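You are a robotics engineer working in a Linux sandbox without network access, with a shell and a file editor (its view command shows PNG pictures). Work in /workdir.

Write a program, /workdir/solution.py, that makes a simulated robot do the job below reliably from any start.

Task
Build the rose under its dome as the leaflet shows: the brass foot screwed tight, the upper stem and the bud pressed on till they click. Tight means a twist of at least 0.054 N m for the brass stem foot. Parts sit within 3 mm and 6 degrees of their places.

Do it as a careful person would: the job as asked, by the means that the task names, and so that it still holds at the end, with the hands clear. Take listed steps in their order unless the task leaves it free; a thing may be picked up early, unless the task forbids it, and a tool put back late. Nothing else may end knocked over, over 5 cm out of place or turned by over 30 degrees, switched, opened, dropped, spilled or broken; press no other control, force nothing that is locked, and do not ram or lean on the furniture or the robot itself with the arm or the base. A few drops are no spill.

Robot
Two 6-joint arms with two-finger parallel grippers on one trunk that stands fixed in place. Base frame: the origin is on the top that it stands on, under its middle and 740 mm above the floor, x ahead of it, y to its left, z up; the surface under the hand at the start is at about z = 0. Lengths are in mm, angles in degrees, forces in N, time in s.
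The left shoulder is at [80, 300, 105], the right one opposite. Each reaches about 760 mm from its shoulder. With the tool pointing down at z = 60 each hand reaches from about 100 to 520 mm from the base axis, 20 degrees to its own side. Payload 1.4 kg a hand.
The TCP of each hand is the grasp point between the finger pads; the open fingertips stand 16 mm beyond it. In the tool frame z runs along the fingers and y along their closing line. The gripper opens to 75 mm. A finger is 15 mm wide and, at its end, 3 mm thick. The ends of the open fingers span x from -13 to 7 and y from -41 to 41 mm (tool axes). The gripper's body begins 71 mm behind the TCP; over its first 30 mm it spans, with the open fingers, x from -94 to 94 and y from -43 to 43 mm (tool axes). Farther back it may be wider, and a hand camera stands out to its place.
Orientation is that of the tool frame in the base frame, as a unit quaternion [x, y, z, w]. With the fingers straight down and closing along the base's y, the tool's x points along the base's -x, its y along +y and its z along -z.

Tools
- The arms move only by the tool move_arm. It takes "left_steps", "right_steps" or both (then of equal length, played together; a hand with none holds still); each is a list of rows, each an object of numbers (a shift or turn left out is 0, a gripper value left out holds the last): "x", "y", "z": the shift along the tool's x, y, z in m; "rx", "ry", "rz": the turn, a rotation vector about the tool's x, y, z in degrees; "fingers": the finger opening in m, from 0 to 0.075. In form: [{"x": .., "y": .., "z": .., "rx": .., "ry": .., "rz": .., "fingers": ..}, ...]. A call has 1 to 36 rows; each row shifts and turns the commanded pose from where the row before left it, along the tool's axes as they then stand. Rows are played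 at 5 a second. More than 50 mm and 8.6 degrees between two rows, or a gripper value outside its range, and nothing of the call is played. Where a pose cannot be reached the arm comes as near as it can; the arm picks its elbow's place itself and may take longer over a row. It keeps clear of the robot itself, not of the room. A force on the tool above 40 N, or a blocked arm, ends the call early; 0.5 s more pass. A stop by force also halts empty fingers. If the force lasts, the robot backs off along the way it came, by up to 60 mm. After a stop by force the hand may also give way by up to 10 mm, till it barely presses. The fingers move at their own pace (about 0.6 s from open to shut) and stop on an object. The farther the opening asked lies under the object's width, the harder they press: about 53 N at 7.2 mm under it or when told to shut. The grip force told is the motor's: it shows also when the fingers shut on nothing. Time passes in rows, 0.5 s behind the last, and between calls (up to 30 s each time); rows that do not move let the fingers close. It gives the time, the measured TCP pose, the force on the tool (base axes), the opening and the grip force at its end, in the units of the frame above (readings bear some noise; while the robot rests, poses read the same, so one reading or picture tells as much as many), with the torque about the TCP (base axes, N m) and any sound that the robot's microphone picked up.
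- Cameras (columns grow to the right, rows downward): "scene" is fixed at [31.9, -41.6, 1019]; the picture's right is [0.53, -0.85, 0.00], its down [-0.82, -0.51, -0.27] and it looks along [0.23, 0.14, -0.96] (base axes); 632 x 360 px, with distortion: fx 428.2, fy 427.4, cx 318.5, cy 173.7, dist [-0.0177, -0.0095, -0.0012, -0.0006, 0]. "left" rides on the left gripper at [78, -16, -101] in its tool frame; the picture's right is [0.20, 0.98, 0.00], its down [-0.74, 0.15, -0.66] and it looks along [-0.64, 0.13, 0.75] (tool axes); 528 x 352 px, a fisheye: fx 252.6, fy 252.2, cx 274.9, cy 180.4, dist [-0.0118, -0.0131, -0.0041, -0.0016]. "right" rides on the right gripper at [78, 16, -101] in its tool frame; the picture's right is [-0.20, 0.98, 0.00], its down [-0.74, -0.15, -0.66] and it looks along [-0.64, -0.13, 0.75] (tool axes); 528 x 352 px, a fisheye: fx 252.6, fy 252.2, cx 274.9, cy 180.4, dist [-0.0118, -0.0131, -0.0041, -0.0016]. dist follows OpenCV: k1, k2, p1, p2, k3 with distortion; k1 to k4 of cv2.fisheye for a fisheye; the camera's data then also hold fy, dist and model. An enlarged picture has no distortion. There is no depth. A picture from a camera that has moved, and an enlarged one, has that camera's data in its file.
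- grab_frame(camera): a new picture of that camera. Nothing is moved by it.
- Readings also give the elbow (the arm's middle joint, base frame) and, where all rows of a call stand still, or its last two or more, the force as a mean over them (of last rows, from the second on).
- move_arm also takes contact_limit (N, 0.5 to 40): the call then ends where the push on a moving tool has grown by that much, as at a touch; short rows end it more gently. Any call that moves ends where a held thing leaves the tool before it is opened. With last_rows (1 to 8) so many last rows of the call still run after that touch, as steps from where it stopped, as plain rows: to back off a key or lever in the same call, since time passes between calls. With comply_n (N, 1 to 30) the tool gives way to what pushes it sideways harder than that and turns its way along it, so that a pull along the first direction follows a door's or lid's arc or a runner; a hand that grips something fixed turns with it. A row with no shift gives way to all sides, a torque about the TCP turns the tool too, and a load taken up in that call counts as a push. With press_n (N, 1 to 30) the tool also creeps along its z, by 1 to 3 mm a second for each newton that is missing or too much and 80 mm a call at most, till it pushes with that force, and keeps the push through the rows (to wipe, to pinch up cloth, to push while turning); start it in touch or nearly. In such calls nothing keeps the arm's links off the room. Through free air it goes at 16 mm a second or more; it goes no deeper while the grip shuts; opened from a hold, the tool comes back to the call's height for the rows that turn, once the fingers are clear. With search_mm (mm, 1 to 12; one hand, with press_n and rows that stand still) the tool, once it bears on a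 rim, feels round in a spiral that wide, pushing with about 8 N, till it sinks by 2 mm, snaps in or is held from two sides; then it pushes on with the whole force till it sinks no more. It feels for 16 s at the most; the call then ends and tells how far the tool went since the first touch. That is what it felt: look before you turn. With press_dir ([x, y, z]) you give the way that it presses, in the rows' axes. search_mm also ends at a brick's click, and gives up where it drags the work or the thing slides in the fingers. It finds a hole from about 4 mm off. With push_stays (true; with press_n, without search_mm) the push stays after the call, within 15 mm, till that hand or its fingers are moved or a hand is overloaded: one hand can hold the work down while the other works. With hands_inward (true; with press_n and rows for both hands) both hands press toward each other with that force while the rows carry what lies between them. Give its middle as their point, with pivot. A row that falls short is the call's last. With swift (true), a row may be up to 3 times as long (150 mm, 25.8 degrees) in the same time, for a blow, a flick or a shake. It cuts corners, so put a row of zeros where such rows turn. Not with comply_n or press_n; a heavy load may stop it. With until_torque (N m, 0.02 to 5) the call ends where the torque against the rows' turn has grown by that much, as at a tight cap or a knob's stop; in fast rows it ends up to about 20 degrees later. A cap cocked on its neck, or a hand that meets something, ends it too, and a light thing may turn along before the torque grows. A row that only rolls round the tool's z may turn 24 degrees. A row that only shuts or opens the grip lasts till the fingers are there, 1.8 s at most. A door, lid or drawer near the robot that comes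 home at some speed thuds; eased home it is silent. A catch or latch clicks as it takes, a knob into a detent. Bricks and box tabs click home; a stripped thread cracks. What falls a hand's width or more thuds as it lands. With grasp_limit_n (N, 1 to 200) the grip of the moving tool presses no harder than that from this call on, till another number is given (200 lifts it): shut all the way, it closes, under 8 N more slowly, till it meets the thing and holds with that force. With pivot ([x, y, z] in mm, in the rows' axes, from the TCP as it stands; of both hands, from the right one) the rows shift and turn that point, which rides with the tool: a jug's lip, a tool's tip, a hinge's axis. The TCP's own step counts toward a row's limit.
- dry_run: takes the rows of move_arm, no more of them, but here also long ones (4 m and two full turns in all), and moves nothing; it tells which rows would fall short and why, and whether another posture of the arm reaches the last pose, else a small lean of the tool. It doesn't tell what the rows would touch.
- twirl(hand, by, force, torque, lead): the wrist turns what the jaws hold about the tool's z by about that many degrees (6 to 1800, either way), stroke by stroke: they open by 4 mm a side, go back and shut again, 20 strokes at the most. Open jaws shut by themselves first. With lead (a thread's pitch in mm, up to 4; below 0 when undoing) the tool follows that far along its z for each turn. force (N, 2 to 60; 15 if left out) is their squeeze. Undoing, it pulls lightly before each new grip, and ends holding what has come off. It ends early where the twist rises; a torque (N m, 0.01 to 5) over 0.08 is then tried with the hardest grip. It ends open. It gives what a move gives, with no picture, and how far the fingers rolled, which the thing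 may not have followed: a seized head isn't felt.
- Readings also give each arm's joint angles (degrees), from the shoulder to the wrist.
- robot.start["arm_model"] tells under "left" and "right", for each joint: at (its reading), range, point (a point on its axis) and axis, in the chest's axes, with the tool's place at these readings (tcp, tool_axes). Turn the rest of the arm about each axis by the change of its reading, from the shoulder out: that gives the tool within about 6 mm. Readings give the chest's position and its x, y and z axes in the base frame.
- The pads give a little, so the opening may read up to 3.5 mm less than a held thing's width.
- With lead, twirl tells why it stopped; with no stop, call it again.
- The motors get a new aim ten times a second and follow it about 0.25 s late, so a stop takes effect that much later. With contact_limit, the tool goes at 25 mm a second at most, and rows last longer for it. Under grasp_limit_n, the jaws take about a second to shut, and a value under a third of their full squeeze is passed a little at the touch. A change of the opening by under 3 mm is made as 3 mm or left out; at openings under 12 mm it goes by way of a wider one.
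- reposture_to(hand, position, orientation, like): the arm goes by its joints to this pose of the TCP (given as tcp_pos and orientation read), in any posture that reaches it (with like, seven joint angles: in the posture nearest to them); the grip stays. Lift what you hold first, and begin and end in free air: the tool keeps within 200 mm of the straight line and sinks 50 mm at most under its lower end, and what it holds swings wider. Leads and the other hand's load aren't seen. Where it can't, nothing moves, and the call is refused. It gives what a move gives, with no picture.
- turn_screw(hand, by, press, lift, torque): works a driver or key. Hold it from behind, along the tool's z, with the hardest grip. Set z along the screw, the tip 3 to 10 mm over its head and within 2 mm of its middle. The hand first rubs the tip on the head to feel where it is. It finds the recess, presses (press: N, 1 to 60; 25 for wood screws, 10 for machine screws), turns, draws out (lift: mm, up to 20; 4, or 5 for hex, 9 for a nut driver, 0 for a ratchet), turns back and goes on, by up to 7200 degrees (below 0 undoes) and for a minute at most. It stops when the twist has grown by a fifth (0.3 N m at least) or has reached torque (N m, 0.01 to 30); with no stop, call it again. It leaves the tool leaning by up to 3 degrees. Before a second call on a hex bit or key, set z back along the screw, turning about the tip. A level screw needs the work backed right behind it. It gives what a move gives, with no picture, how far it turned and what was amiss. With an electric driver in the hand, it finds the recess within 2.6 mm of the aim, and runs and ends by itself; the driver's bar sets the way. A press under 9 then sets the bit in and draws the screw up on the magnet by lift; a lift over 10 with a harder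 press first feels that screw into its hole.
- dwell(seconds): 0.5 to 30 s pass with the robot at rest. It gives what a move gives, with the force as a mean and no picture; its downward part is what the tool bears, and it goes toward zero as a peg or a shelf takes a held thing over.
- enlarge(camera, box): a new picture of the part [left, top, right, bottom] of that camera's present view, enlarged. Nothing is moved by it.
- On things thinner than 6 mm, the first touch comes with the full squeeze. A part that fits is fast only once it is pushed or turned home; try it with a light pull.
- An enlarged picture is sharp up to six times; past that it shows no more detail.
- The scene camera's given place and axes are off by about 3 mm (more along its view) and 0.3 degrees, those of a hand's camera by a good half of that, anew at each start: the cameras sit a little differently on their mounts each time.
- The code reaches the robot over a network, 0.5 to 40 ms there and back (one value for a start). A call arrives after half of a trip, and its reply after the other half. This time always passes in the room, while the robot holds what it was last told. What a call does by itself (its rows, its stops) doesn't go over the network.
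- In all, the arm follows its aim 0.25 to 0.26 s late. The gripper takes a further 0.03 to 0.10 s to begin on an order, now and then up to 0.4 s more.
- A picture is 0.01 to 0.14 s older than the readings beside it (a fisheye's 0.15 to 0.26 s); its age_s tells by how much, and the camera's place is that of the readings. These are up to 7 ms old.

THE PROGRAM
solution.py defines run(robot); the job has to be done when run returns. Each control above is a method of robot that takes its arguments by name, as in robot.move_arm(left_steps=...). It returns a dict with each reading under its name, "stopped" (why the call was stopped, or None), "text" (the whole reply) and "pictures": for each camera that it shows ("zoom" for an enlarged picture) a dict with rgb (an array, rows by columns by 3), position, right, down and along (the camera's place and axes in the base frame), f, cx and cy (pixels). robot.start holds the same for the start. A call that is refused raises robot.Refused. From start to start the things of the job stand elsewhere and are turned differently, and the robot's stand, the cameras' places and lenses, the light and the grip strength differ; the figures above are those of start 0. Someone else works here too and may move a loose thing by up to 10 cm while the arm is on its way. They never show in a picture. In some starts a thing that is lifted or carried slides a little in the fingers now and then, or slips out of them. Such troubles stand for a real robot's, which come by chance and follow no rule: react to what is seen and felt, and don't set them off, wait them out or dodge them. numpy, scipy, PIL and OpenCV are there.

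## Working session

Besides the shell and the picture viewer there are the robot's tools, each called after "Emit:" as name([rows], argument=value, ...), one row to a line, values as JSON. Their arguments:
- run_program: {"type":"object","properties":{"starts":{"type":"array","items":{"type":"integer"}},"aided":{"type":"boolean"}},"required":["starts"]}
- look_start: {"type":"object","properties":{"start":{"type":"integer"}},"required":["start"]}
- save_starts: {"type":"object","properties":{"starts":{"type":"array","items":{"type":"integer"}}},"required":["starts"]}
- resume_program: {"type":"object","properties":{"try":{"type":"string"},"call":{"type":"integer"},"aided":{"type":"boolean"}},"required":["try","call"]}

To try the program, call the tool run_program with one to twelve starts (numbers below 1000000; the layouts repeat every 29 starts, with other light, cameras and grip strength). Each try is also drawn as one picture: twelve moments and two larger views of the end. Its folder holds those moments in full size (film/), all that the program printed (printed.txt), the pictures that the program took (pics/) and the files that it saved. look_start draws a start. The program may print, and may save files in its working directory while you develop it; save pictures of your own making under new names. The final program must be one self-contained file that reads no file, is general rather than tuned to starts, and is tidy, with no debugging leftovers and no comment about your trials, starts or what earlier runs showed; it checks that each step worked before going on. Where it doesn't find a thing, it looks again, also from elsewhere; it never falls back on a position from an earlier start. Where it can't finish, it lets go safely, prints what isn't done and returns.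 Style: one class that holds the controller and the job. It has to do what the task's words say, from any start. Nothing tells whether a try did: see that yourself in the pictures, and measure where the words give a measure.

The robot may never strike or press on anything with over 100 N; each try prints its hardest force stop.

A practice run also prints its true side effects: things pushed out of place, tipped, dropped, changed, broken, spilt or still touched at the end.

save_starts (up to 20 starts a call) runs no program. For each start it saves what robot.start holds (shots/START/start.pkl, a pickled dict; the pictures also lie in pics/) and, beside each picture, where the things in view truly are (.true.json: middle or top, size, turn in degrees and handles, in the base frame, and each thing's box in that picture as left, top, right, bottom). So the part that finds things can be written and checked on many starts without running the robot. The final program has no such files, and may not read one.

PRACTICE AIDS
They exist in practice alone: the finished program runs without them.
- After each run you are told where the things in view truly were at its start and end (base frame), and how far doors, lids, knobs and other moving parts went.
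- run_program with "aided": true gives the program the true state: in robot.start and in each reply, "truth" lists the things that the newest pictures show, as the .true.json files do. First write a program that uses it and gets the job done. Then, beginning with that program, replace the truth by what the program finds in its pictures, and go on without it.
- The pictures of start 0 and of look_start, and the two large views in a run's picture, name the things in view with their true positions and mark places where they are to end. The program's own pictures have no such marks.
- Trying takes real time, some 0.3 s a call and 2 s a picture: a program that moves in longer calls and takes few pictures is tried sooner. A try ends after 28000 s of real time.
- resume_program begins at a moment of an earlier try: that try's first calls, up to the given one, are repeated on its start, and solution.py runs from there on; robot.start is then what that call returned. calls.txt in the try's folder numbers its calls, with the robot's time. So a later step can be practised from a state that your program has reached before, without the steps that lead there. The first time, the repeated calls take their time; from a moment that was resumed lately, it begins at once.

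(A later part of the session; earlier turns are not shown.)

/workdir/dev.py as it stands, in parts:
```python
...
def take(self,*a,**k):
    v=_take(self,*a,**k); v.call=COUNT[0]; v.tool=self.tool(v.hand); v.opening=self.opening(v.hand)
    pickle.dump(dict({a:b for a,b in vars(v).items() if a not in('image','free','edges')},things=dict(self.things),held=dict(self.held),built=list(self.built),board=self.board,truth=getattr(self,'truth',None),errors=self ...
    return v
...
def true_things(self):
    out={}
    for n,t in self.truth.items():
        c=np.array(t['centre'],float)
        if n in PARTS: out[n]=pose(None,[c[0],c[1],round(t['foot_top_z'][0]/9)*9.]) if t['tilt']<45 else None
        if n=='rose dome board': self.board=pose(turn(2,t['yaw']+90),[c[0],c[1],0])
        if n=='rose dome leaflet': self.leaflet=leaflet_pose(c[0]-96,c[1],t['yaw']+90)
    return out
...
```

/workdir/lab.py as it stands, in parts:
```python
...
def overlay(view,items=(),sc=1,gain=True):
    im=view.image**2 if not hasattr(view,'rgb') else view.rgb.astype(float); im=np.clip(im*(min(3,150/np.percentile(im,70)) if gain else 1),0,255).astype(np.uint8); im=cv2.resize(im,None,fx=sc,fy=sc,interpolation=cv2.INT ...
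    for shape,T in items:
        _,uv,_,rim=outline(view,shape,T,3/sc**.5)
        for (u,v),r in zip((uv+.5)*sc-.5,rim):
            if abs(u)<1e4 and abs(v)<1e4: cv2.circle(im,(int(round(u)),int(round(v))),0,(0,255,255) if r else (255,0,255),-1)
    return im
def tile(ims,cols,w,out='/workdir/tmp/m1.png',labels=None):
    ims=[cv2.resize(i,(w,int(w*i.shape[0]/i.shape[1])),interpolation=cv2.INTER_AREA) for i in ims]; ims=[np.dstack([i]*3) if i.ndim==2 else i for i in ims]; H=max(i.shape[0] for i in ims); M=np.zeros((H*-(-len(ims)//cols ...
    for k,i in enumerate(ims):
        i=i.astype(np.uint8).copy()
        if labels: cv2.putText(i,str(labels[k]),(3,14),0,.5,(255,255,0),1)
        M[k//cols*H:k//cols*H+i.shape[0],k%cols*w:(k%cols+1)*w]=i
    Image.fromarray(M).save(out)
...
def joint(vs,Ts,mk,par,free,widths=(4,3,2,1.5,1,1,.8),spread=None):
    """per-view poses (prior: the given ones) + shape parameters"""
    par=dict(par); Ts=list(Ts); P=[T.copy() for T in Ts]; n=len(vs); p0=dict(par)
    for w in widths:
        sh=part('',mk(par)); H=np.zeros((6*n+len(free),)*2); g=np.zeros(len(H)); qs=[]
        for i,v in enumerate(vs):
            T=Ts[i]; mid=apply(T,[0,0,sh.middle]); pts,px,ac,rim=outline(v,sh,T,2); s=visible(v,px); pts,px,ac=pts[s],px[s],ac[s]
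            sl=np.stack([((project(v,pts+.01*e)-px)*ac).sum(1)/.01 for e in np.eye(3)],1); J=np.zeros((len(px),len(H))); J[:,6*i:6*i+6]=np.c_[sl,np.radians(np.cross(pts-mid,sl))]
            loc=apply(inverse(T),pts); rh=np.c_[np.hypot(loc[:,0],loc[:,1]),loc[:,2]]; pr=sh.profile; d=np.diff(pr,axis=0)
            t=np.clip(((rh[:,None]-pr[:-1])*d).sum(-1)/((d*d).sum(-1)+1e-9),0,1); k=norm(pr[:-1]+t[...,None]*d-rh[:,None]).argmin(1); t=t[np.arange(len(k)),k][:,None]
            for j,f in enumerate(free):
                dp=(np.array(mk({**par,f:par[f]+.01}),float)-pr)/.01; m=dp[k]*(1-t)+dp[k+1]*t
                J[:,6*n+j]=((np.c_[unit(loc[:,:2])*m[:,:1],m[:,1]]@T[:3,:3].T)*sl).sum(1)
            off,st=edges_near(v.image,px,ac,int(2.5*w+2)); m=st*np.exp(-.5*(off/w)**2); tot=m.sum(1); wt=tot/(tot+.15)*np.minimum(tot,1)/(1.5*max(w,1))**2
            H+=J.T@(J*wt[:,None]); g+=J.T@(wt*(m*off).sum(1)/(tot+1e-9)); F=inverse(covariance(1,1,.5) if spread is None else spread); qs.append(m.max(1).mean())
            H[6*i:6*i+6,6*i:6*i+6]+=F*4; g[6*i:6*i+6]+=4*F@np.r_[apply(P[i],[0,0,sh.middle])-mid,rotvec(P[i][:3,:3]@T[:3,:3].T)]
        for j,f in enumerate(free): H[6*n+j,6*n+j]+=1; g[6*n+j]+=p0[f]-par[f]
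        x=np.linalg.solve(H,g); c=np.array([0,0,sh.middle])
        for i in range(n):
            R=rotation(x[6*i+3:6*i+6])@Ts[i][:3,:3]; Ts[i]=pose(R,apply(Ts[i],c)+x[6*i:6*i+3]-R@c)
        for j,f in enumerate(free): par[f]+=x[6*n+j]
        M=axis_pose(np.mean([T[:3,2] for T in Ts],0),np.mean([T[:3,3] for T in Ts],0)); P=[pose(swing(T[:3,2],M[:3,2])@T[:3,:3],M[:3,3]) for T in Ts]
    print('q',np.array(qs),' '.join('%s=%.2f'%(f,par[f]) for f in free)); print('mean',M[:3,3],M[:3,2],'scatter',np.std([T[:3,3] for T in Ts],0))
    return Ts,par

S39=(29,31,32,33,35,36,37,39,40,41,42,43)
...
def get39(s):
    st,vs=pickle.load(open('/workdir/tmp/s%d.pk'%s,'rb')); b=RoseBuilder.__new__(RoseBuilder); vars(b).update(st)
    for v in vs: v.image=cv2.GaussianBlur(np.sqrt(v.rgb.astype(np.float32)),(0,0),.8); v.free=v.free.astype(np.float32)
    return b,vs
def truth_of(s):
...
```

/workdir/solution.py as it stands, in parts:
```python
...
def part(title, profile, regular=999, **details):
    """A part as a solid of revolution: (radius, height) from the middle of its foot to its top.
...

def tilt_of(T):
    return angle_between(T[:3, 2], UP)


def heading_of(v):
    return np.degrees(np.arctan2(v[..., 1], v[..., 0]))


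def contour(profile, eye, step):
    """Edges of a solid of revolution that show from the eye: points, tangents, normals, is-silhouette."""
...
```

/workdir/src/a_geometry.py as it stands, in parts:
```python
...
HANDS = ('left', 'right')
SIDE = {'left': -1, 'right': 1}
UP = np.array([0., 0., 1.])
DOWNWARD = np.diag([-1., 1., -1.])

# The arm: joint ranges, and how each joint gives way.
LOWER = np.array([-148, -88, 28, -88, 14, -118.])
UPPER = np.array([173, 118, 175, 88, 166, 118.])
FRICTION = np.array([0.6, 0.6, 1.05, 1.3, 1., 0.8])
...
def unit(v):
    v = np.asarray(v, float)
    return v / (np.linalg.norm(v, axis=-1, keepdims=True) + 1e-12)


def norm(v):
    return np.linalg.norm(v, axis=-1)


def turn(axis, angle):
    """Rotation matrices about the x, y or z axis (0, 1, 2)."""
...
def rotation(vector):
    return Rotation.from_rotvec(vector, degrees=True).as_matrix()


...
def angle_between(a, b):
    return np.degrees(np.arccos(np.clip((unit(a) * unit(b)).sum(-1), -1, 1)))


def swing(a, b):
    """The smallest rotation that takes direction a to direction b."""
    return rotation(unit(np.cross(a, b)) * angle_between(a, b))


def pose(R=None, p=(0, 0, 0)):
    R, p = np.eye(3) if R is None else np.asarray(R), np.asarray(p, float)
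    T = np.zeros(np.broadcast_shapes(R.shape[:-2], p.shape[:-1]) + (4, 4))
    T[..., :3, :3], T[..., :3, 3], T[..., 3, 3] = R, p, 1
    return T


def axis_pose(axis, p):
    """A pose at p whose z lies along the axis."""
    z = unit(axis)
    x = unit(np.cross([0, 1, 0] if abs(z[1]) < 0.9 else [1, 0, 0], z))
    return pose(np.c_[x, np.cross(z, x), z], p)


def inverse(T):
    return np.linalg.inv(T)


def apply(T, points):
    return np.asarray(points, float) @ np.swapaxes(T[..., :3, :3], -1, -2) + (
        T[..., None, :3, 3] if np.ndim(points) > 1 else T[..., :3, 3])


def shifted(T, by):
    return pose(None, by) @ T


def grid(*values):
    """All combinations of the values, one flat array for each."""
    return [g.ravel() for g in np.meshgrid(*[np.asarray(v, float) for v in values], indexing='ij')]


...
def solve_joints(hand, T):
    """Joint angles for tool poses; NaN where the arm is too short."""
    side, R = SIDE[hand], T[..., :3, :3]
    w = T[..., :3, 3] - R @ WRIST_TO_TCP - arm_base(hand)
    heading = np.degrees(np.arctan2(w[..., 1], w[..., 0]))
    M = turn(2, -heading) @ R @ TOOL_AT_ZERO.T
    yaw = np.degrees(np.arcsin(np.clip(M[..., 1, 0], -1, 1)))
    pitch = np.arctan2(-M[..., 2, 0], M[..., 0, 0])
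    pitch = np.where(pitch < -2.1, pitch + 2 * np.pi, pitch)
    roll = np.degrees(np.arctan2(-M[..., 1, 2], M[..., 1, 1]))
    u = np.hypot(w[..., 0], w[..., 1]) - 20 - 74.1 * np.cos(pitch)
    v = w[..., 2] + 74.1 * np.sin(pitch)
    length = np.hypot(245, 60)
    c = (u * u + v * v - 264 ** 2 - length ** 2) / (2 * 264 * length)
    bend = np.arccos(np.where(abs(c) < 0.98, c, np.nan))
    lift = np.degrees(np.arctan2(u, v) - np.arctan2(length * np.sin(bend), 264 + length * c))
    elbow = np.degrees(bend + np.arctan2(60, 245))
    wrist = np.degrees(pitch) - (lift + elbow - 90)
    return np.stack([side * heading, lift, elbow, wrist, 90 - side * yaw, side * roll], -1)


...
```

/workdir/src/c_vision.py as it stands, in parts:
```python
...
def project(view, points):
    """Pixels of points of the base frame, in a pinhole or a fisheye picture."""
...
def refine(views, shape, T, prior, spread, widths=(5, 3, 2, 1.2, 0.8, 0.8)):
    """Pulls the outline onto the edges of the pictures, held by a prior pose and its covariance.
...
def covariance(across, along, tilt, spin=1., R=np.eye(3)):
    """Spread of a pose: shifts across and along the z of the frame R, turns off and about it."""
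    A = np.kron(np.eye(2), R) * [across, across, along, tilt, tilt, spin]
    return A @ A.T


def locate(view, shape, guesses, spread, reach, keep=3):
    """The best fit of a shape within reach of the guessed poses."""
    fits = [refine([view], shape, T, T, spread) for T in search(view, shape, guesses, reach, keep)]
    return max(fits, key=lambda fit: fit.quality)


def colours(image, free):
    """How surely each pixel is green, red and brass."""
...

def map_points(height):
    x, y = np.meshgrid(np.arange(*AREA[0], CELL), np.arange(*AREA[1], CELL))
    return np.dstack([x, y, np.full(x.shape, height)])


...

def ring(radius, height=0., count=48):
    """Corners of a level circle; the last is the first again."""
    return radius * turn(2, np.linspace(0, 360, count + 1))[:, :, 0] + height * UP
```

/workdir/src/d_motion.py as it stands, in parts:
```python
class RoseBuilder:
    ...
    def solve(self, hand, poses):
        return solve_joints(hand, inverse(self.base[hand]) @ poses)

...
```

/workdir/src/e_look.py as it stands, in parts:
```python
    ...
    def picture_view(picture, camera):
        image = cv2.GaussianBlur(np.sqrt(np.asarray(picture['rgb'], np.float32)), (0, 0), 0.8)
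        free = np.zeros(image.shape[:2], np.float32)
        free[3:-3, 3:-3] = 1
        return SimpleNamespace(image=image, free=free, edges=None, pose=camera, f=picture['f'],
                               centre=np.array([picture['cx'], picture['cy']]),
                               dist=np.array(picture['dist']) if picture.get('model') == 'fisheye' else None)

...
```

```bash
cd /workdir; cp -r src tmp/src_ctx5; cat > src/b_parts.py <<'E'


AREA = ((60., 590.), (-520., 600.))
CELL = 2.
BOARD_TOP = 9.
BOARD_HALF = np.array([135., 310., BOARD_TOP])
LEAFLET_HALF = np.array([40., 220., 160.])
GREEN, RED, BRASS = 1, 2, 3
STANDOFF = 32.
AMPLE = 14.
SPINS = np.arange(0, 360, 10.)


def solid(profile, regular=999, wires=(), **details):
    """A solid of revolution: (radius, height) from the middle of its foot to its top, and further edges.

    Above the height called regular its outline is too ragged to be fitted."""
    profile = np.array(profile, float)
    return SimpleNamespace(profile=profile, radius=profile[:, 0].max(), middle=profile[:, 1].max() / 2,
                           regular=regular, wires=wires, **details)


def painted(profile, paints, **details):
    """A solid with convex patches of colour: paints gives each colour from a height on."""
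    shape = solid(profile, **details)
    bands = [(a, b) for a, b in zip(shape.profile, shape.profile[1:]) if b[1] > a[1]]
    patches = [np.r_[ring(*a, 12), ring(*b, 12)] for a, b in bands] + [np.resize(w, (26, 3)) for w in shape.wires]
    shape.patches = np.array(patches)
    shape.paints = [[colour for start, colour in paints if start <= p[:, 2].min()][-1] for p in patches]
    return shape


def hold(height, depth, width, opening, force):
    """A way to grip: height on the part, depth along the fingers, width there, opening before, and force."""
    return SimpleNamespace(height=height, depth=depth, width=width, opening=opening, force=force)


SOCKET = [(0, 8), (2.8, 8), (2.8, 1.9), (4.7, 0), (7, 0), (7, 10.5)]
BLADE_EDGE = np.array([(8.2, 4.2, 5.3), (11.6, 7.6, 7.5), (15.5, 10.5, 9.5), (20.3, 12.3, 11.3), (25.2, 12.3, 12.1),
                       (30, 10.9, 12.4), (33.9, 8.4, 12.6), (37.3, 5, 12.2), (40.3, 0, 11)])
BLADE = np.r_[BLADE_EDGE, BLADE_EDGE[-2::-1] * [1, -1, 1]]

# hull: cylinders (radius, bottom, top) round the part. seat: its height on the plinth. entry: how far above its
# seat it meets what it goes on. stop: how far above its seat it is lowered. rests: the tilts at which it may lie.
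# grip and tilts: how it is held for mounting. below and above: how it is passed from hand to hand.
PARTS = {
    'plinth': solid([
        (0, 0.5), (61.2, 0.5), (62.65, 2), (62.65, 9.8), (62.15, 11.4), (60.85, 12.9), (58.9, 14), (56.3, 14.7),
        (53.4, 15), (47.75, 15), (47.75, 19.9), (45.15, 23.1), (7.35, 23.1), (7.35, 35), (6.4, 36), (2.8, 36),
        (2.8, 43.4), (1.8, 45), (0, 45)], title='plinth', hull=[(63, 0, 15), (48, 15, 23), (8, 23, 45)], seat=0),
    'moss': painted(
        [(8.4, 0), (27.5, 0), (29, 4), (27.6, 9), (21.4, 11.8), (8.4, 12), (8.4, 0)], [(0, GREEN)],
        title='moss ring', hull=[(29, 0, 12)], seat=23.1, entry=22, stop=0.8, weight=0.1, rests=(0, 180),
        grip=hold(6, 13, 56, 72, 6), tilts=(0, 6, 12), below=hold(6, 13, 56, 72, 6), above=hold(6, 13, 56, 72, 6)),
    'foot': painted([
        (0, 8), (3.2, 8), (3.2, 2), (4.6, 0), (9.7, 0), (9.7, 15.5), (8.9, 15.5), (6, 19.1), (3.5, 19.1), (3.5, 33.1),
        (6.1, 35.1), (6.1, 36.2), (3.3, 36.2), (3.3, 46.7), (2.2, 46.7), (2.2, 53.2), (1, 56.1), (0, 56.1)],
        [(0, BRASS), (19, GREEN)], title='brass foot', hull=[(10, 0, 19), (6, 19, 37), (3.5, 37, 56)], seat=36,
        entry=9, stop=4.8, weight=0.3, rests=(0, 98), grip=hold(9, 12.3, 18, 32, 20), tilts=(0, 6, 12),
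        below=hold(7.5, 12.3, 18, 32, 20), above=hold(42.5, 12, 6, 22, 25)),
    'leaf': painted(
        [(3.7, 0), (7.4, 0), (7.4, 9.4), (6.9, 10.1), (3.7, 10.1), (3.7, 0)], [(0, GREEN)], title='leaf trio',
        wires=[BLADE @ turn(2, a) for a in (0, 120, 240)], hull=[(7.5, 0, 10), (41, 4, 13)], seat=72.2, entry=20,
        stop=5, weight=0.05, rests=(0, 25, 180), grip=hold(8.5, 13.5, 13.6, 21, 15), tilts=(0, 6, 12),
        below=hold(1.5, 14, 13.6, 21, 15), above=hold(8.5, 13.5, 13.6, 21, 15)),
    'stem': painted(SOCKET + [
        (6.4, 11.1), (3.6, 11.1), (3.6, 15.1), (8.5, 19.1), (8.5, 28.3), (3.4, 28.3), (3.4, 34.8), (2.3, 34.8),
        (2.3, 41.1), (1.3, 43.6), (0, 43.6)], [(0, GREEN)], title='upper stem', hull=[(8.5, 0, 28), (3.5, 28, 44)],
        seat=82.7, entry=9.5, stop=2.5, weight=0.05, rests=(0, 86, 112), grip=hold(23.5, 12.3, 16, 32, 30),
        tilts=(6, 0, 12, 18, 24), below=hold(4.5, 12.3, 13, 28, 20), above=hold(24.5, 12.3, 16, 32, 20)),
    'cup': painted([
        (3.7, 0), (9, 0), (13, 1.3), (16.8, 3), (19.5, 4.8), (22, 7), (24.6, 9.8), (26.9, 13), (28.8, 16.4),
        (30.4, 20), (32, 24), (24, 27), (22, 17.1), (7, 2.9), (7, 5.8), (3.7, 5.8), (3.7, 0)], [(0, RED)], regular=17,
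        title='petal cup', hull=[(18, 0, 6), (29, 6, 26)], seat=110.5, entry=16, stop=0.8, weight=0.1,
        rests=(0, 30, 180), grip=hold(25, 6, 58, 75, 6), tilts=(0, 6, 12, 18, 24, 30),
        below=hold(20, 12, 58, 75, 6), above=hold(25, 6, 58, 75, 6)),
    'bud': painted(
        SOCKET + [(12.1, 13), (15.9, 17), (17.8, 22), (19, 28), (18.2, 34.8), (12.8, 40), (0, 40)],
        [(0, GREEN), (10, RED)], regular=30, title='bud', hull=[(7, 0, 11), (19, 11, 41)], seat=117.5, entry=9,
        stop=3, weight=0.15, rests=(0, 65, 100, 180), grip=hold(29.5, 12, 36.5, 50, 30), tilts=(18, 12, 24, 30, 36),
        below=hold(4.5, 12.3, 13, 28, 25), above=hold(29.5, 12, 36.5, 50, 20)),
    'dome': solid([
        (49.5, 0), (51.8, 0), (51.8, 4.8), (51.4, 4.8), (51.4, 114), (49.7, 124.4), (44.6, 133.9), (36.4, 142.1),
        (25.7, 148.4), (15.9, 151.8), (10.9, 152.9), (5.9, 157), (5.9, 162), (12, 166), (12, 176), (6.5, 180.4),
        (0, 181)], title='dome', hull=[(53, 0, 134), (38, 134, 154), (12, 154, 181)], seat=15, entry=156, stop=0.3,
        weight=1., grip=hold(171, 6, 22.5, 44, 200), tilts=(45, 37, 53, 61, 69)),
}
ORDER = ('moss', 'foot', 'leaf', 'stem', 'cup', 'bud', 'dome')

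# The outer and the back edge of a finger that is wide open.
FINGER_EDGES = ([(6.07, 53.18, -31.45), (5.9, 45.13, -11.86), (5.56, 40.7, 14), (5.68, 40, 15.85), (5.69, 38.7, 15.85)],
                [(-19.72, 37.68, -0.34), (-44.52, 39.36, -27.66)])
FINGERS = SimpleNamespace(profile=None, middle=0,
                          wires=[np.array(edge) * [1, side, 1] for edge in FINGER_EDGES for side in (1, -1)])


def leaflet_pose(edge):
    """The pose of a box behind the leaflet's face, from the pose of its lower edge."""
    return edge @ pose(turn(1, 26.8)) @ pose(None, [LEAFLET_HALF[0], 0, LEAFLET_HALF[2] - 15])


def grasp_pose(grip, tilt, spin):
    """The tool in a part's frame; a positive tilt lowers the camera beside the part."""
    R = turn(2, spin) @ turn(1, -np.asarray(tilt, float)) @ DOWNWARD
    return pose(R, grip.height * UP - R @ [1, 0, grip.depth])


def hull_points(name, gap=30.):
    """Points on a part's hull."""
    return np.concatenate([ring(radius, h, 8)[1:] for radius, bottom, top in PARTS[name].hull
                           for h in np.linspace(bottom, top, 2 + int((top - bottom) / gap))])


def assembly(names):
    """The plinth with these parts on it, as one solid."""
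    pieces = [PARTS[name].profile + [0, PARTS[name].seat] for name in ['plinth', *names]]
    a, b = np.concatenate([p[:-1] for p in pieces]), np.concatenate([p[1:] for p in pieces])
    levels = np.unique(a[:, 1].round(3))
    heights = (levels[:, None] + [-1e-3, 1e-3]).ravel()
    t = (heights[:, None] - a[:, 1]) / (b[:, 1] - a[:, 1] + 1e-9)
    radii = np.where((t >= 0) & (t <= 1), a[:, 0] + t * (b[:, 0] - a[:, 0]), 0).max(1)
    outer = np.c_[radii, np.repeat(levels, 2)].astype(np.float32)
    return solid(cv2.approxPolyDP(outer, 0.08, False)[:, 0])


def rest_poses(name, place):
    """Poses in which a part may lie with its middle over a place on the floor."""
    shape, poses = PARTS[name], []
    for tilt in shape.rests:
        yaw, spin = grid(np.arange(0, 360, 20 + 40 * bool(shape.wires)) if tilt % 180 else [0],
                         np.arange(0, 120, 20) if shape.wires else [0])
        R = turn(2, yaw) @ turn(1, tilt) @ turn(2, spin)
        lowest = (R[0] @ shape.patches.reshape(-1, 3).T)[2].min()
        poses += list(pose(R, place - R[..., 2] * shape.middle * [1, 1, 0] - lowest * UP))
    return poses
E
python - <<'E'
s=open('src/a_geometry.py').read()
s=s.replace("LOWER = np.array([-148, -88, 28, -88, 14, -118.])\nUPPER = np.array([173, 118, 175, 88, 166, 118.])","LOWER = np.array([-120, -50, 28, -88, 14, -118.])\nUPPER = np.array([120, 118, 158, 88, 166, 118.])")
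s=s.replace("SIDE = {'left': -1, 'right': 1}\n","SIDE = {'left': -1, 'right': 1}\nOTHER = {'left': 'right', 'right': 'left'}\n")
s=s.replace('''def swing(a, b):''','''def tilt_of(T):
    return angle_between(T[..., :3, 2], UP)


def heading_of(v):
    return np.degrees(np.arctan2(v[..., 1], v[..., 0]))


def swing(a, b):''')
a=s.index("def axis_pose("); b=s.index("def inverse(")
s=s[:a]+s[b:]
s=s.replace('''def grid(*values):''','''def backed(T, by):
    """Tool poses drawn back along their fingers."""
    return T @ pose(None, -by * UP)


def ring(radius, height=0., count=48):
    """Corners of a level circle; the last is the first again."""
    return radius * turn(2, np.linspace(0, 360, count + 1))[:, :, 0] + height * UP


def grid(*values):''')
s=s.replace("heading = np.degrees(np.arctan2(w[..., 1], w[..., 0]))","heading = heading_of(w)")
open('src/a_geometry.py','w').write(s)

s=open('src/c_vision.py').read()
s=s[:s.index("\n\ndef ring(radius")]
s=s.replace('''def map_points(height):''','''def silhouette(view, shape, T):
    """The colours that a part at pose T would show, in a picture a quarter the size."""
    drawn, points = np.zeros(view.free[2::4, 2::4].shape, np.uint8), apply(T, shape.patches)
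    pixels = np.clip(4 * project(view, points) - 8, -99999, 99999).astype(np.int32)
    for k in np.argsort(-norm(points.mean(1) - view.pose[:3, 3])):
        cv2.fillConvexPoly(drawn, cv2.convexHull(pixels[k]), shape.paints[k], shift=4)
    return drawn


def likeness(views, shape, T):
    """How well a part's silhouette matches the colours in and round it, and the shift that would centre it."""
    scores, A, b = [], 0.02 * np.eye(3), np.zeros(3)
    for view in views:
        if view.paints is None:
            sure = colours(view.image[2::4, 2::4], 1.)
            view.paints = (sure.argmax(0) + 1) * (sure.max(0) > 0.5)
        ray = apply(T, [0, 0, shape.middle]) - view.pose[:3, 3]
        scale = max(ray @ view.pose[:3, 2], 20) / view.f * 4
        drawn, free = silhouette(view, shape, T), view.free[2::4, 2::4] > 0.99
        near = cv2.dilate(drawn, np.ones((1 + 2 * int(8 / scale),) * 2)) > 0
        mine, seen = (drawn > 0) & free, (view.paints > 0) & near & free
        scores.append((mine & (drawn == view.paints)).sum() / ((mine | seen).sum() + 20))
        if mine.any() and seen.any():
            shift = view.pose[:3, 1::-1] @ (np.argwhere(seen).mean(0) - np.argwhere(mine).mean(0)) * scale
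            across = np.eye(3) - np.outer(unit(ray), unit(ray))
            A, b = A + across, b + across @ shift
    return np.mean(scores), np.linalg.solve(A, b)


def centred(views, shape, T):
    """Draws a silhouette onto the colours near it; gives the likeness and the pose."""
    for _ in range(3):
        T = shifted(T, likeness(views, shape, T)[1])
    return likeness(views, shape, T)[0], T


def nestled(views, shape, T, reach=1.):
    """Shifts and turns a silhouette step by step as long as its likeness grows."""
    best, centre = likeness(views, shape, T)[0], pose(None, [0, 0, shape.middle])
    for size in reach * np.array([1, 1, 0.5, 0.5, 0.25, 0.25]):
        for step in np.r_[np.eye(6), -np.eye(6)] * [3, 3, 3, 12, 12, 12] * size:
            moved = shifted(T @ centre @ pose(rotation(step[3:])) @ inverse(centre), step[:3])
            score = likeness(views, shape, moved)[0]
            if score > best + 0.002:
                best, T = score, moved
    return best, T


def identify(views, names, place):
    """Which of these parts lies at a place, and how: its name, its pose and how like it the pictures are."""
    rough = [(*centred(views, PARTS[name], T), name) for name in names for T in rest_poses(name, place)]
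    found = []
    for _, T, name in sorted(rough, key=lambda item: -item[0])[:4]:
        shape = PARTS[name]
        for guess in (T, nestled(views, shape, T)[1]):
            fit = refine(views, shape, guess, guess, covariance(3, 3, 5, 5), (8, 5, 3, 2, 1.5, 1.2))
            found.append(SimpleNamespace(name=name, pose=fit.pose, quality=fit.quality,
                                         likeness=likeness(views, shape, fit.pose)[0]))
    return max(found, key=lambda fit: fit.likeness + 0.5 * fit.quality)


def map_points(height):''')
open('src/c_vision.py','w').write(s)
s=open('src/e_look.py').read()
s=s.replace("free=free, edges=None,","free=free, edges=None, paints=None,")
open('src/e_look.py','w').write(s)
s=open('lab.py').read()
s=s.replace("v.free=v.free.astype(np.float32)\n","v.free=v.free.astype(np.float32); v.paints=None\n").replace("part('',","solid(")
open('lab.py','w').write(s)
s=open('dev.py').read()
s=s.replace("leaflet_pose(c[0]-96,c[1],t['yaw']+90)","leaflet_pose(pose(turn(2,t['yaw']+90),[c[0]-96,c[1],0]))").replace("('image','free','edges')","('image','free','edges','paints')")
open('dev.py','w').write(s)
E
cat > tmp/a.py <<'E'
exec(open('/workdir/lab.py').read())
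ims=[];lab=[]; rng=np.random.default_rng(0)
for s in S39:
    b,vs=get39(s); out='%d '%s; t0=time.time()
    for n in ORDER[:6]:
        v=[v for v in vs if v.tag==n]
        if not v: continue
        v=v[0]; t=v.truth[n]; c=np.array(t['centre'],float)
        f=identify([v],ORDER[:6],np.r_[c[:2]+rng.normal(0,5,2),9 if t['foot_top_z'][0]>=-1 and c[2]>12 else 0])
        out+='%s%s %.2f/%.2f t%d/%d d%.0f | '%(n,'' if f.name==n else '!='+f.name,f.likeness,f.quality,tilt_of(f.pose),t['tilt'],norm(apply(f.pose,[0,0,PARTS[n].middle])-c))
    print(out,'%.0fs'%(time.time()-t0))
E
python tmp/a.py
```

```text
29 moss 0.93/0.59 t0/0 d5 | foot 0.82/0.70 t98/99 d2 | leaf 0.93/0.77 t0/0 d5 | stem 0.81/0.71 t85/86 d2 | cup 0.84/0.52 t5/0 d4 | bud 0.77/0.58 t61/0 d6 |  4s
31 moss 0.92/0.61 t0/0 d1 | foot 0.87/0.74 t96/97 d2 | leaf 0.93/0.77 t0/0 d10 | stem 0.86/0.75 t85/86 d3 | cup 0.83/0.75 t0/0 d2 | bud 0.81/0.62 t63/0 d9 |  4s
32 moss 0.93/0.55 t0/0 d3 | foot 0.89/0.82 t96/97 d2 | leaf 0.94/0.72 t1/0 d7 | cup 0.87/0.70 t1/0 d3 | bud 0.83/0.63 t64/0 d11 |  3s
33 moss 0.94/0.60 t0/0 d1 | foot 0.71/0.79 t98/99 d2 | leaf 0.87/0.81 t0/0 d8 | stem 0.74/0.80 t84/86 d3 | cup 0.86/0.31 t28/2 d5 | bud 0.78/0.66 t69/0 d7 |  4s
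35 moss 0.92/0.59 t0/0 d2 | foot 0.77/0.82 t96/97 d2 | leaf 0.94/0.85 t6/7 d7 | stem 0.86/0.72 t86/86 d2 | cup 0.83/0.77 t3/0 d2 | bud 0.93/0.74 t0/0 d3 |  4s
36 moss 0.91/0.59 t1/0 d1 | foot 0.88/0.74 t98/97 d2 | leaf 0.92/0.62 t28/29 d9 | stem 0.86/0.80 t85/86 d3 | cup 0.90/0.32 t42/0 d6 | bud 0.79/0.65 t55/0 d7 |  4s
37 moss 0.92/0.62 t0/0 d3 | foot 0.79/0.82 t96/97 d2 | leaf 0.94/0.77 t4/5 d9 | stem 0.83/0.73 t112/112 d3 | cup 0.89/0.43 t30/0 d6 | bud 0.82/0.64 t66/0 d10 |  4s
39 moss 0.93/0.58 t1/0 d1 | foot 0.84/0.78 t100/99 d2 | leaf 0.94/0.77 t0/0 d6 | stem 0.85/0.76 t85/86 d1 | cup 0.83/0.71 t7/0 d6 | bud 0.85/0.70 t53/0 d9 |  4s
40 moss 0.93/0.56 t0/0 d1 | foot 0.84/0.80 t98/99 d1 | leaf 0.94/0.73 t0/0 d8 | stem 0.86/0.79 t85/86 d3 | cup 0.88/0.43 t8/2 d4 | bud 0.93/0.71 t3/0 d2 |  4s
41 moss 0.91/0.60 t1/0 d2 | foot 0.80/0.82 t97/97 d2 | leaf 0.89/0.83 t0/0 d8 | stem 0.83/0.79 t81/81 d3 | cup 0.86/0.30 t12/0 d4 | bud 0.86/0.86 t179/180 d2 |  4s
42 leaf 0.94/0.82 t6/6 d11 | bud 0.87/0.65 t61/0 d8 |  1s
43 moss 0.91/0.57 t1/0 d1 | foot 0.81/0.75 t96/97 d1 | leaf 0.89/0.79 t0/0 d7 | stem 0.82/0.74 t86/86 d2 | cup 0.84/0.45 t7/0 d4 | bud 0.81/0.63 t63/0 d12 |  4s
```

```bash
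cd /workdir; cat > tmp/a.py <<'E'
exec(open('/workdir/lab.py').read())
ims=[]
for n in ('cup','bud'):
  for s in (29,31,33,35,36,40):
    b,vs=get39(s); v=[v for v in vs if v.tag==n][0]; t=v.truth[n]; c=t['centre']; T=pose(None,[c[0],c[1],round(t['foot_top_z'][0]/9)*9.])
    sh=PARTS[n]; f=locate(v,sh,[T],covariance(8,.5,.3),8); full=solid(sh.profile)
    u=project(v,apply(f.pose,[0,0,sh.middle])).astype(int); r=130 if n=='cup' else 90
    im=np.pad(overlay(v,[(full,f.pose)],2),((400,400),(400,400),(0,0)))[400+2*u[1]-2*r:400+2*u[1]+2*r,400+2*u[0]-2*r:400+2*u[0]+2*r]; ims.append(im)
    print(n,s,'%.2f %.2f'%(f.quality,likeness([v],sh,f.pose)[0]),f.pose[:3,3]-T[:3,3])
tile(ims,4,440)
E
python tmp/a.py
```

```text
cup 29 0.55 0.84 [-0.75 -0.36 -0.04]
cup 31 0.61 0.81 [-0.15  0.17  0.17]
cup 33 0.79 0.82 [-0.64 -0.04 -0.27]
cup 35 0.55 0.83 [-0.74 -0.49  0.6 ]
cup 36 0.74 0.85 [ 0.6  -0.08  0.29]
cup 40 0.56 0.84 [ 0.97 -0.5   1.07]
bud 29 0.42 0.69 [ 3.67 -1.79  2.99]
bud 31 0.49 0.90 [1.74 2.05 1.39]
bud 33 0.57 0.93 [-0.65 -0.47 -0.74]
bud 35 0.62 0.93 [-0.83 -0.06  0.92]
bud 36 0.57 0.88 [-0.5   1.11 -0.43]
bud 40 0.49 0.92 [-0.69  0.88 -0.82]
```

View /workdir/tmp/m1.png

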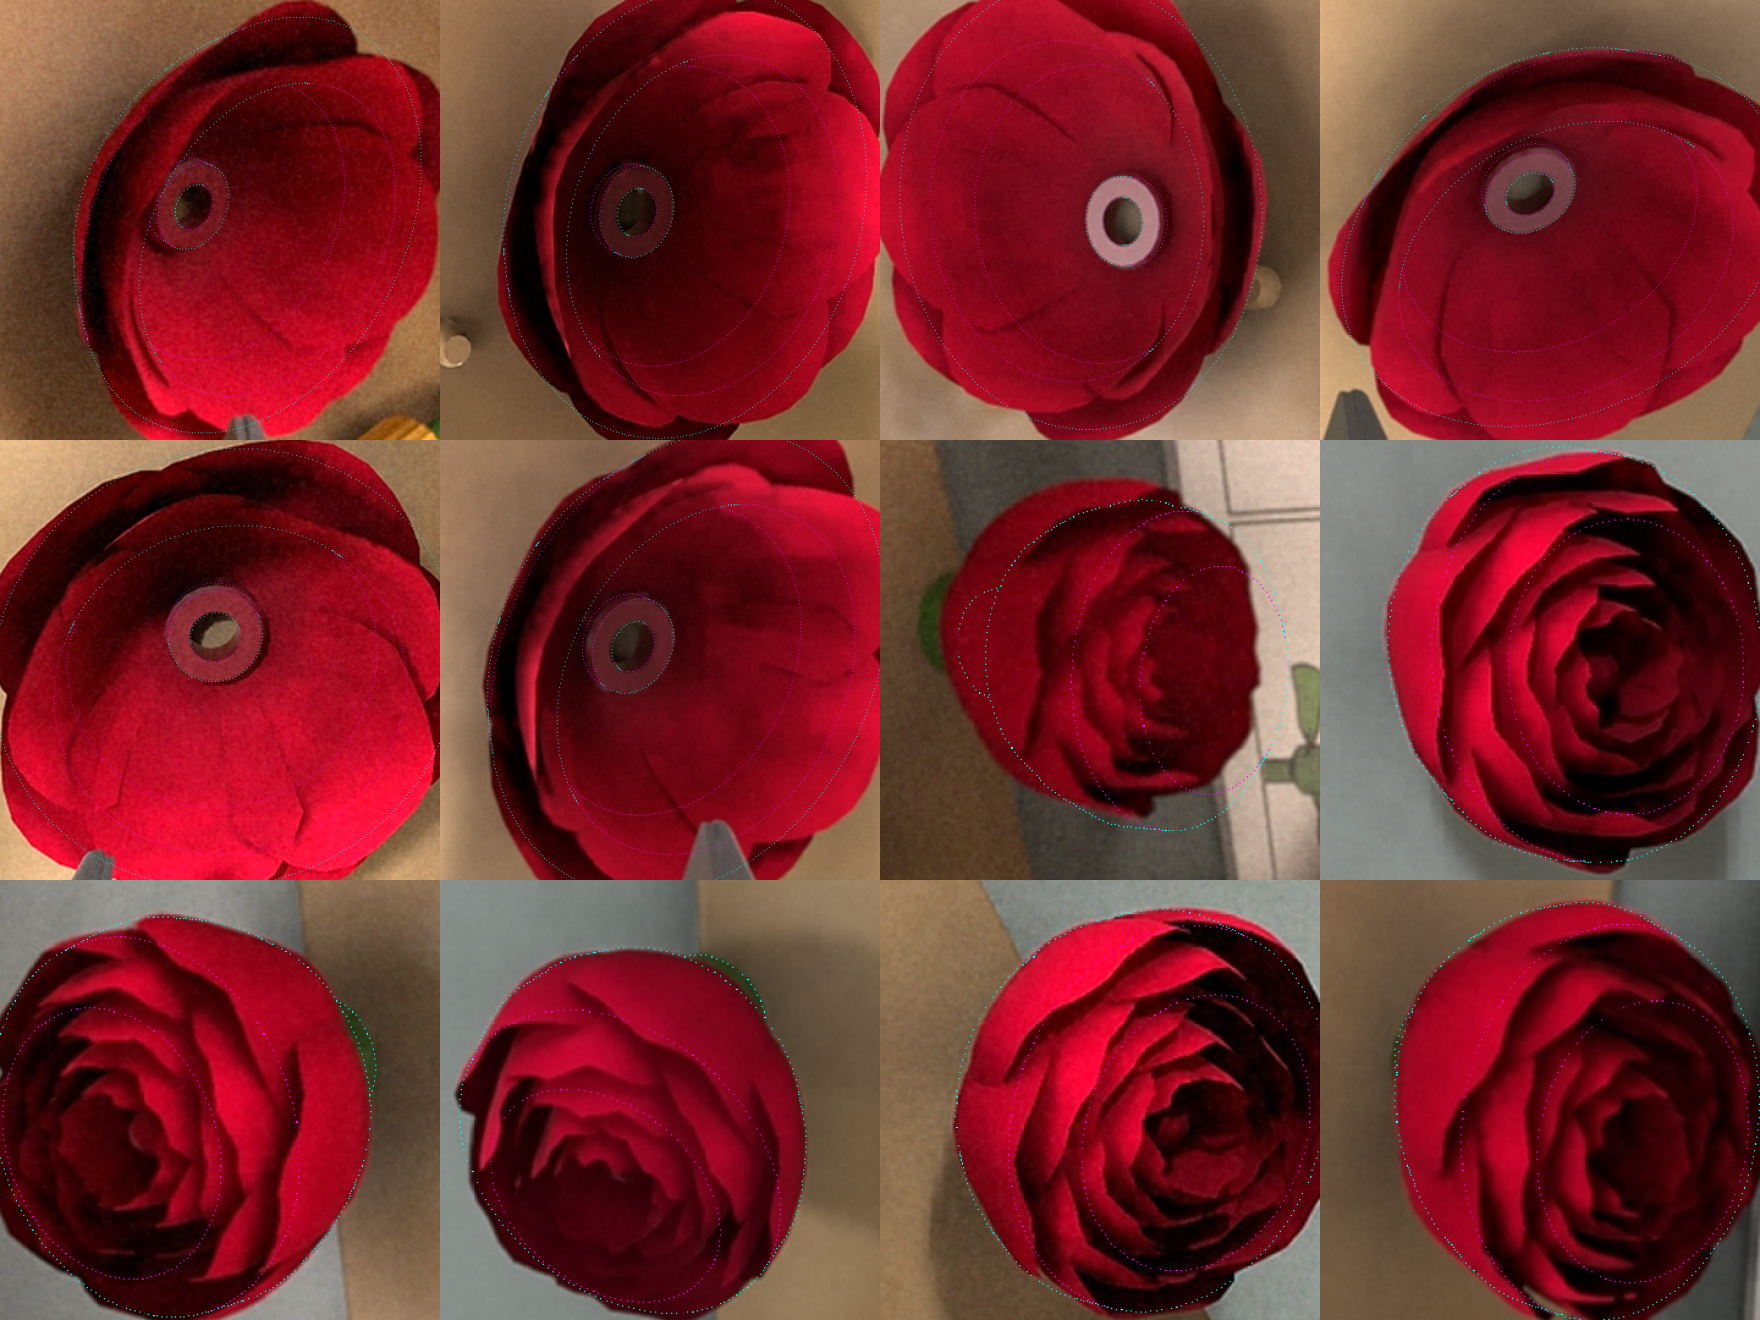

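```bash
cd /workdir; cat > tmp/a.py <<'E'
exec(open('/workdir/lab.py').read())
D={'cup':[],'bud':[]}
for s in S39:
    b,vs=get39(s)
    for v in vs:
        if v.tag in D and v.truth[v.tag]['tilt']<1:
            t=v.truth[v.tag]; c=t['centre']; T=pose(None,[c[0],c[1],round(t['foot_top_z'][0]/9)*9.]); sh=PARTS[v.tag]
            T1=centred([v],sh,T)[1]; ray=T1[:3,3]-v.pose[:3,3]; T1=shifted(T1,ray*(T[2,3]-T1[2,3])/ray[2])
            f=locate(v,sh,[T1],covariance(3,.3,.2),4); D[v.tag].append((v,f.pose))
def climb(name,mk,p,score,steps):
    best=score(mk(p))
    for st in steps:
        for j in range(len(p)):
            for d in(st,-st):
                while True:
                    q=p.copy(); q[j]+=d; sc=score(mk(q))
                    if sc>best+1e-4: best,p=sc,q
                    else: break
    print(name,'%.3f'%best,p); return p
cup=lambda p: painted([(p[5],0),(9,0),(13,1.3),(16.8,3),(19.5,4.8),(22,7),(24.6,9.8),(26.9,13),(28.8,16.4),(p[0],p[1]),(p[2],p[3]),(p[2]-2,p[3]),(22,17.1),(p[4],2.9),(p[4],5.8),(p[5],5.8),(p[5],0)],[(0,RED)],regular=17)
p=climb('cup sil',cup,np.array([31,22,29,26.5,7,3.7]),lambda sh:np.mean([likeness([v],sh,T)[0] for v,T in D['cup']]),(1,.5))
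bud=lambda p: painted(SOCKET+[(p[0],13),(p[1],17),(p[2],22),(p[3],28),(p[4],34.8),(p[5],p[6]),(0,p[6])],[(0,GREEN),(10,RED)],regular=30)
climb('bud sil',bud,np.array([12.1,15.9,17.8,19,18.2,12.8,40]),lambda sh:np.mean([centred([v],sh,T)[0] for v,T in D['bud']]),(.5,.25))
for R in(6.8,6.9,7,7.1):
  print(R,[ '%.3f'%np.mean([refine([v],cup(np.r_[p[:4],R,r]),T,T,covariance(3,.3,.2),(2,1,.8)).quality for v,T in D['cup']]) for r in(3.4,3.5,3.6,3.7,3.8)])
E
time python tmp/a.py
```

```text
cup sil 0.909 [34.  27.5 29.  26.5  7.   3.7]
bud sil 0.930 [13.85 15.65 18.3  19.25 18.2  12.8  41.  ]
6.8 ['0.516', '0.523', '0.537', '0.554', '0.562']
6.9 ['0.539', '0.558', '0.585', '0.604', '0.614']
7 ['0.553', '0.574', '0.599', '0.624', '0.637']
7.1 ['0.537', '0.558', '0.580', '0.603', '0.615']
real	0m7.590s
user	0m6.896s
sys	0m0.454s
```

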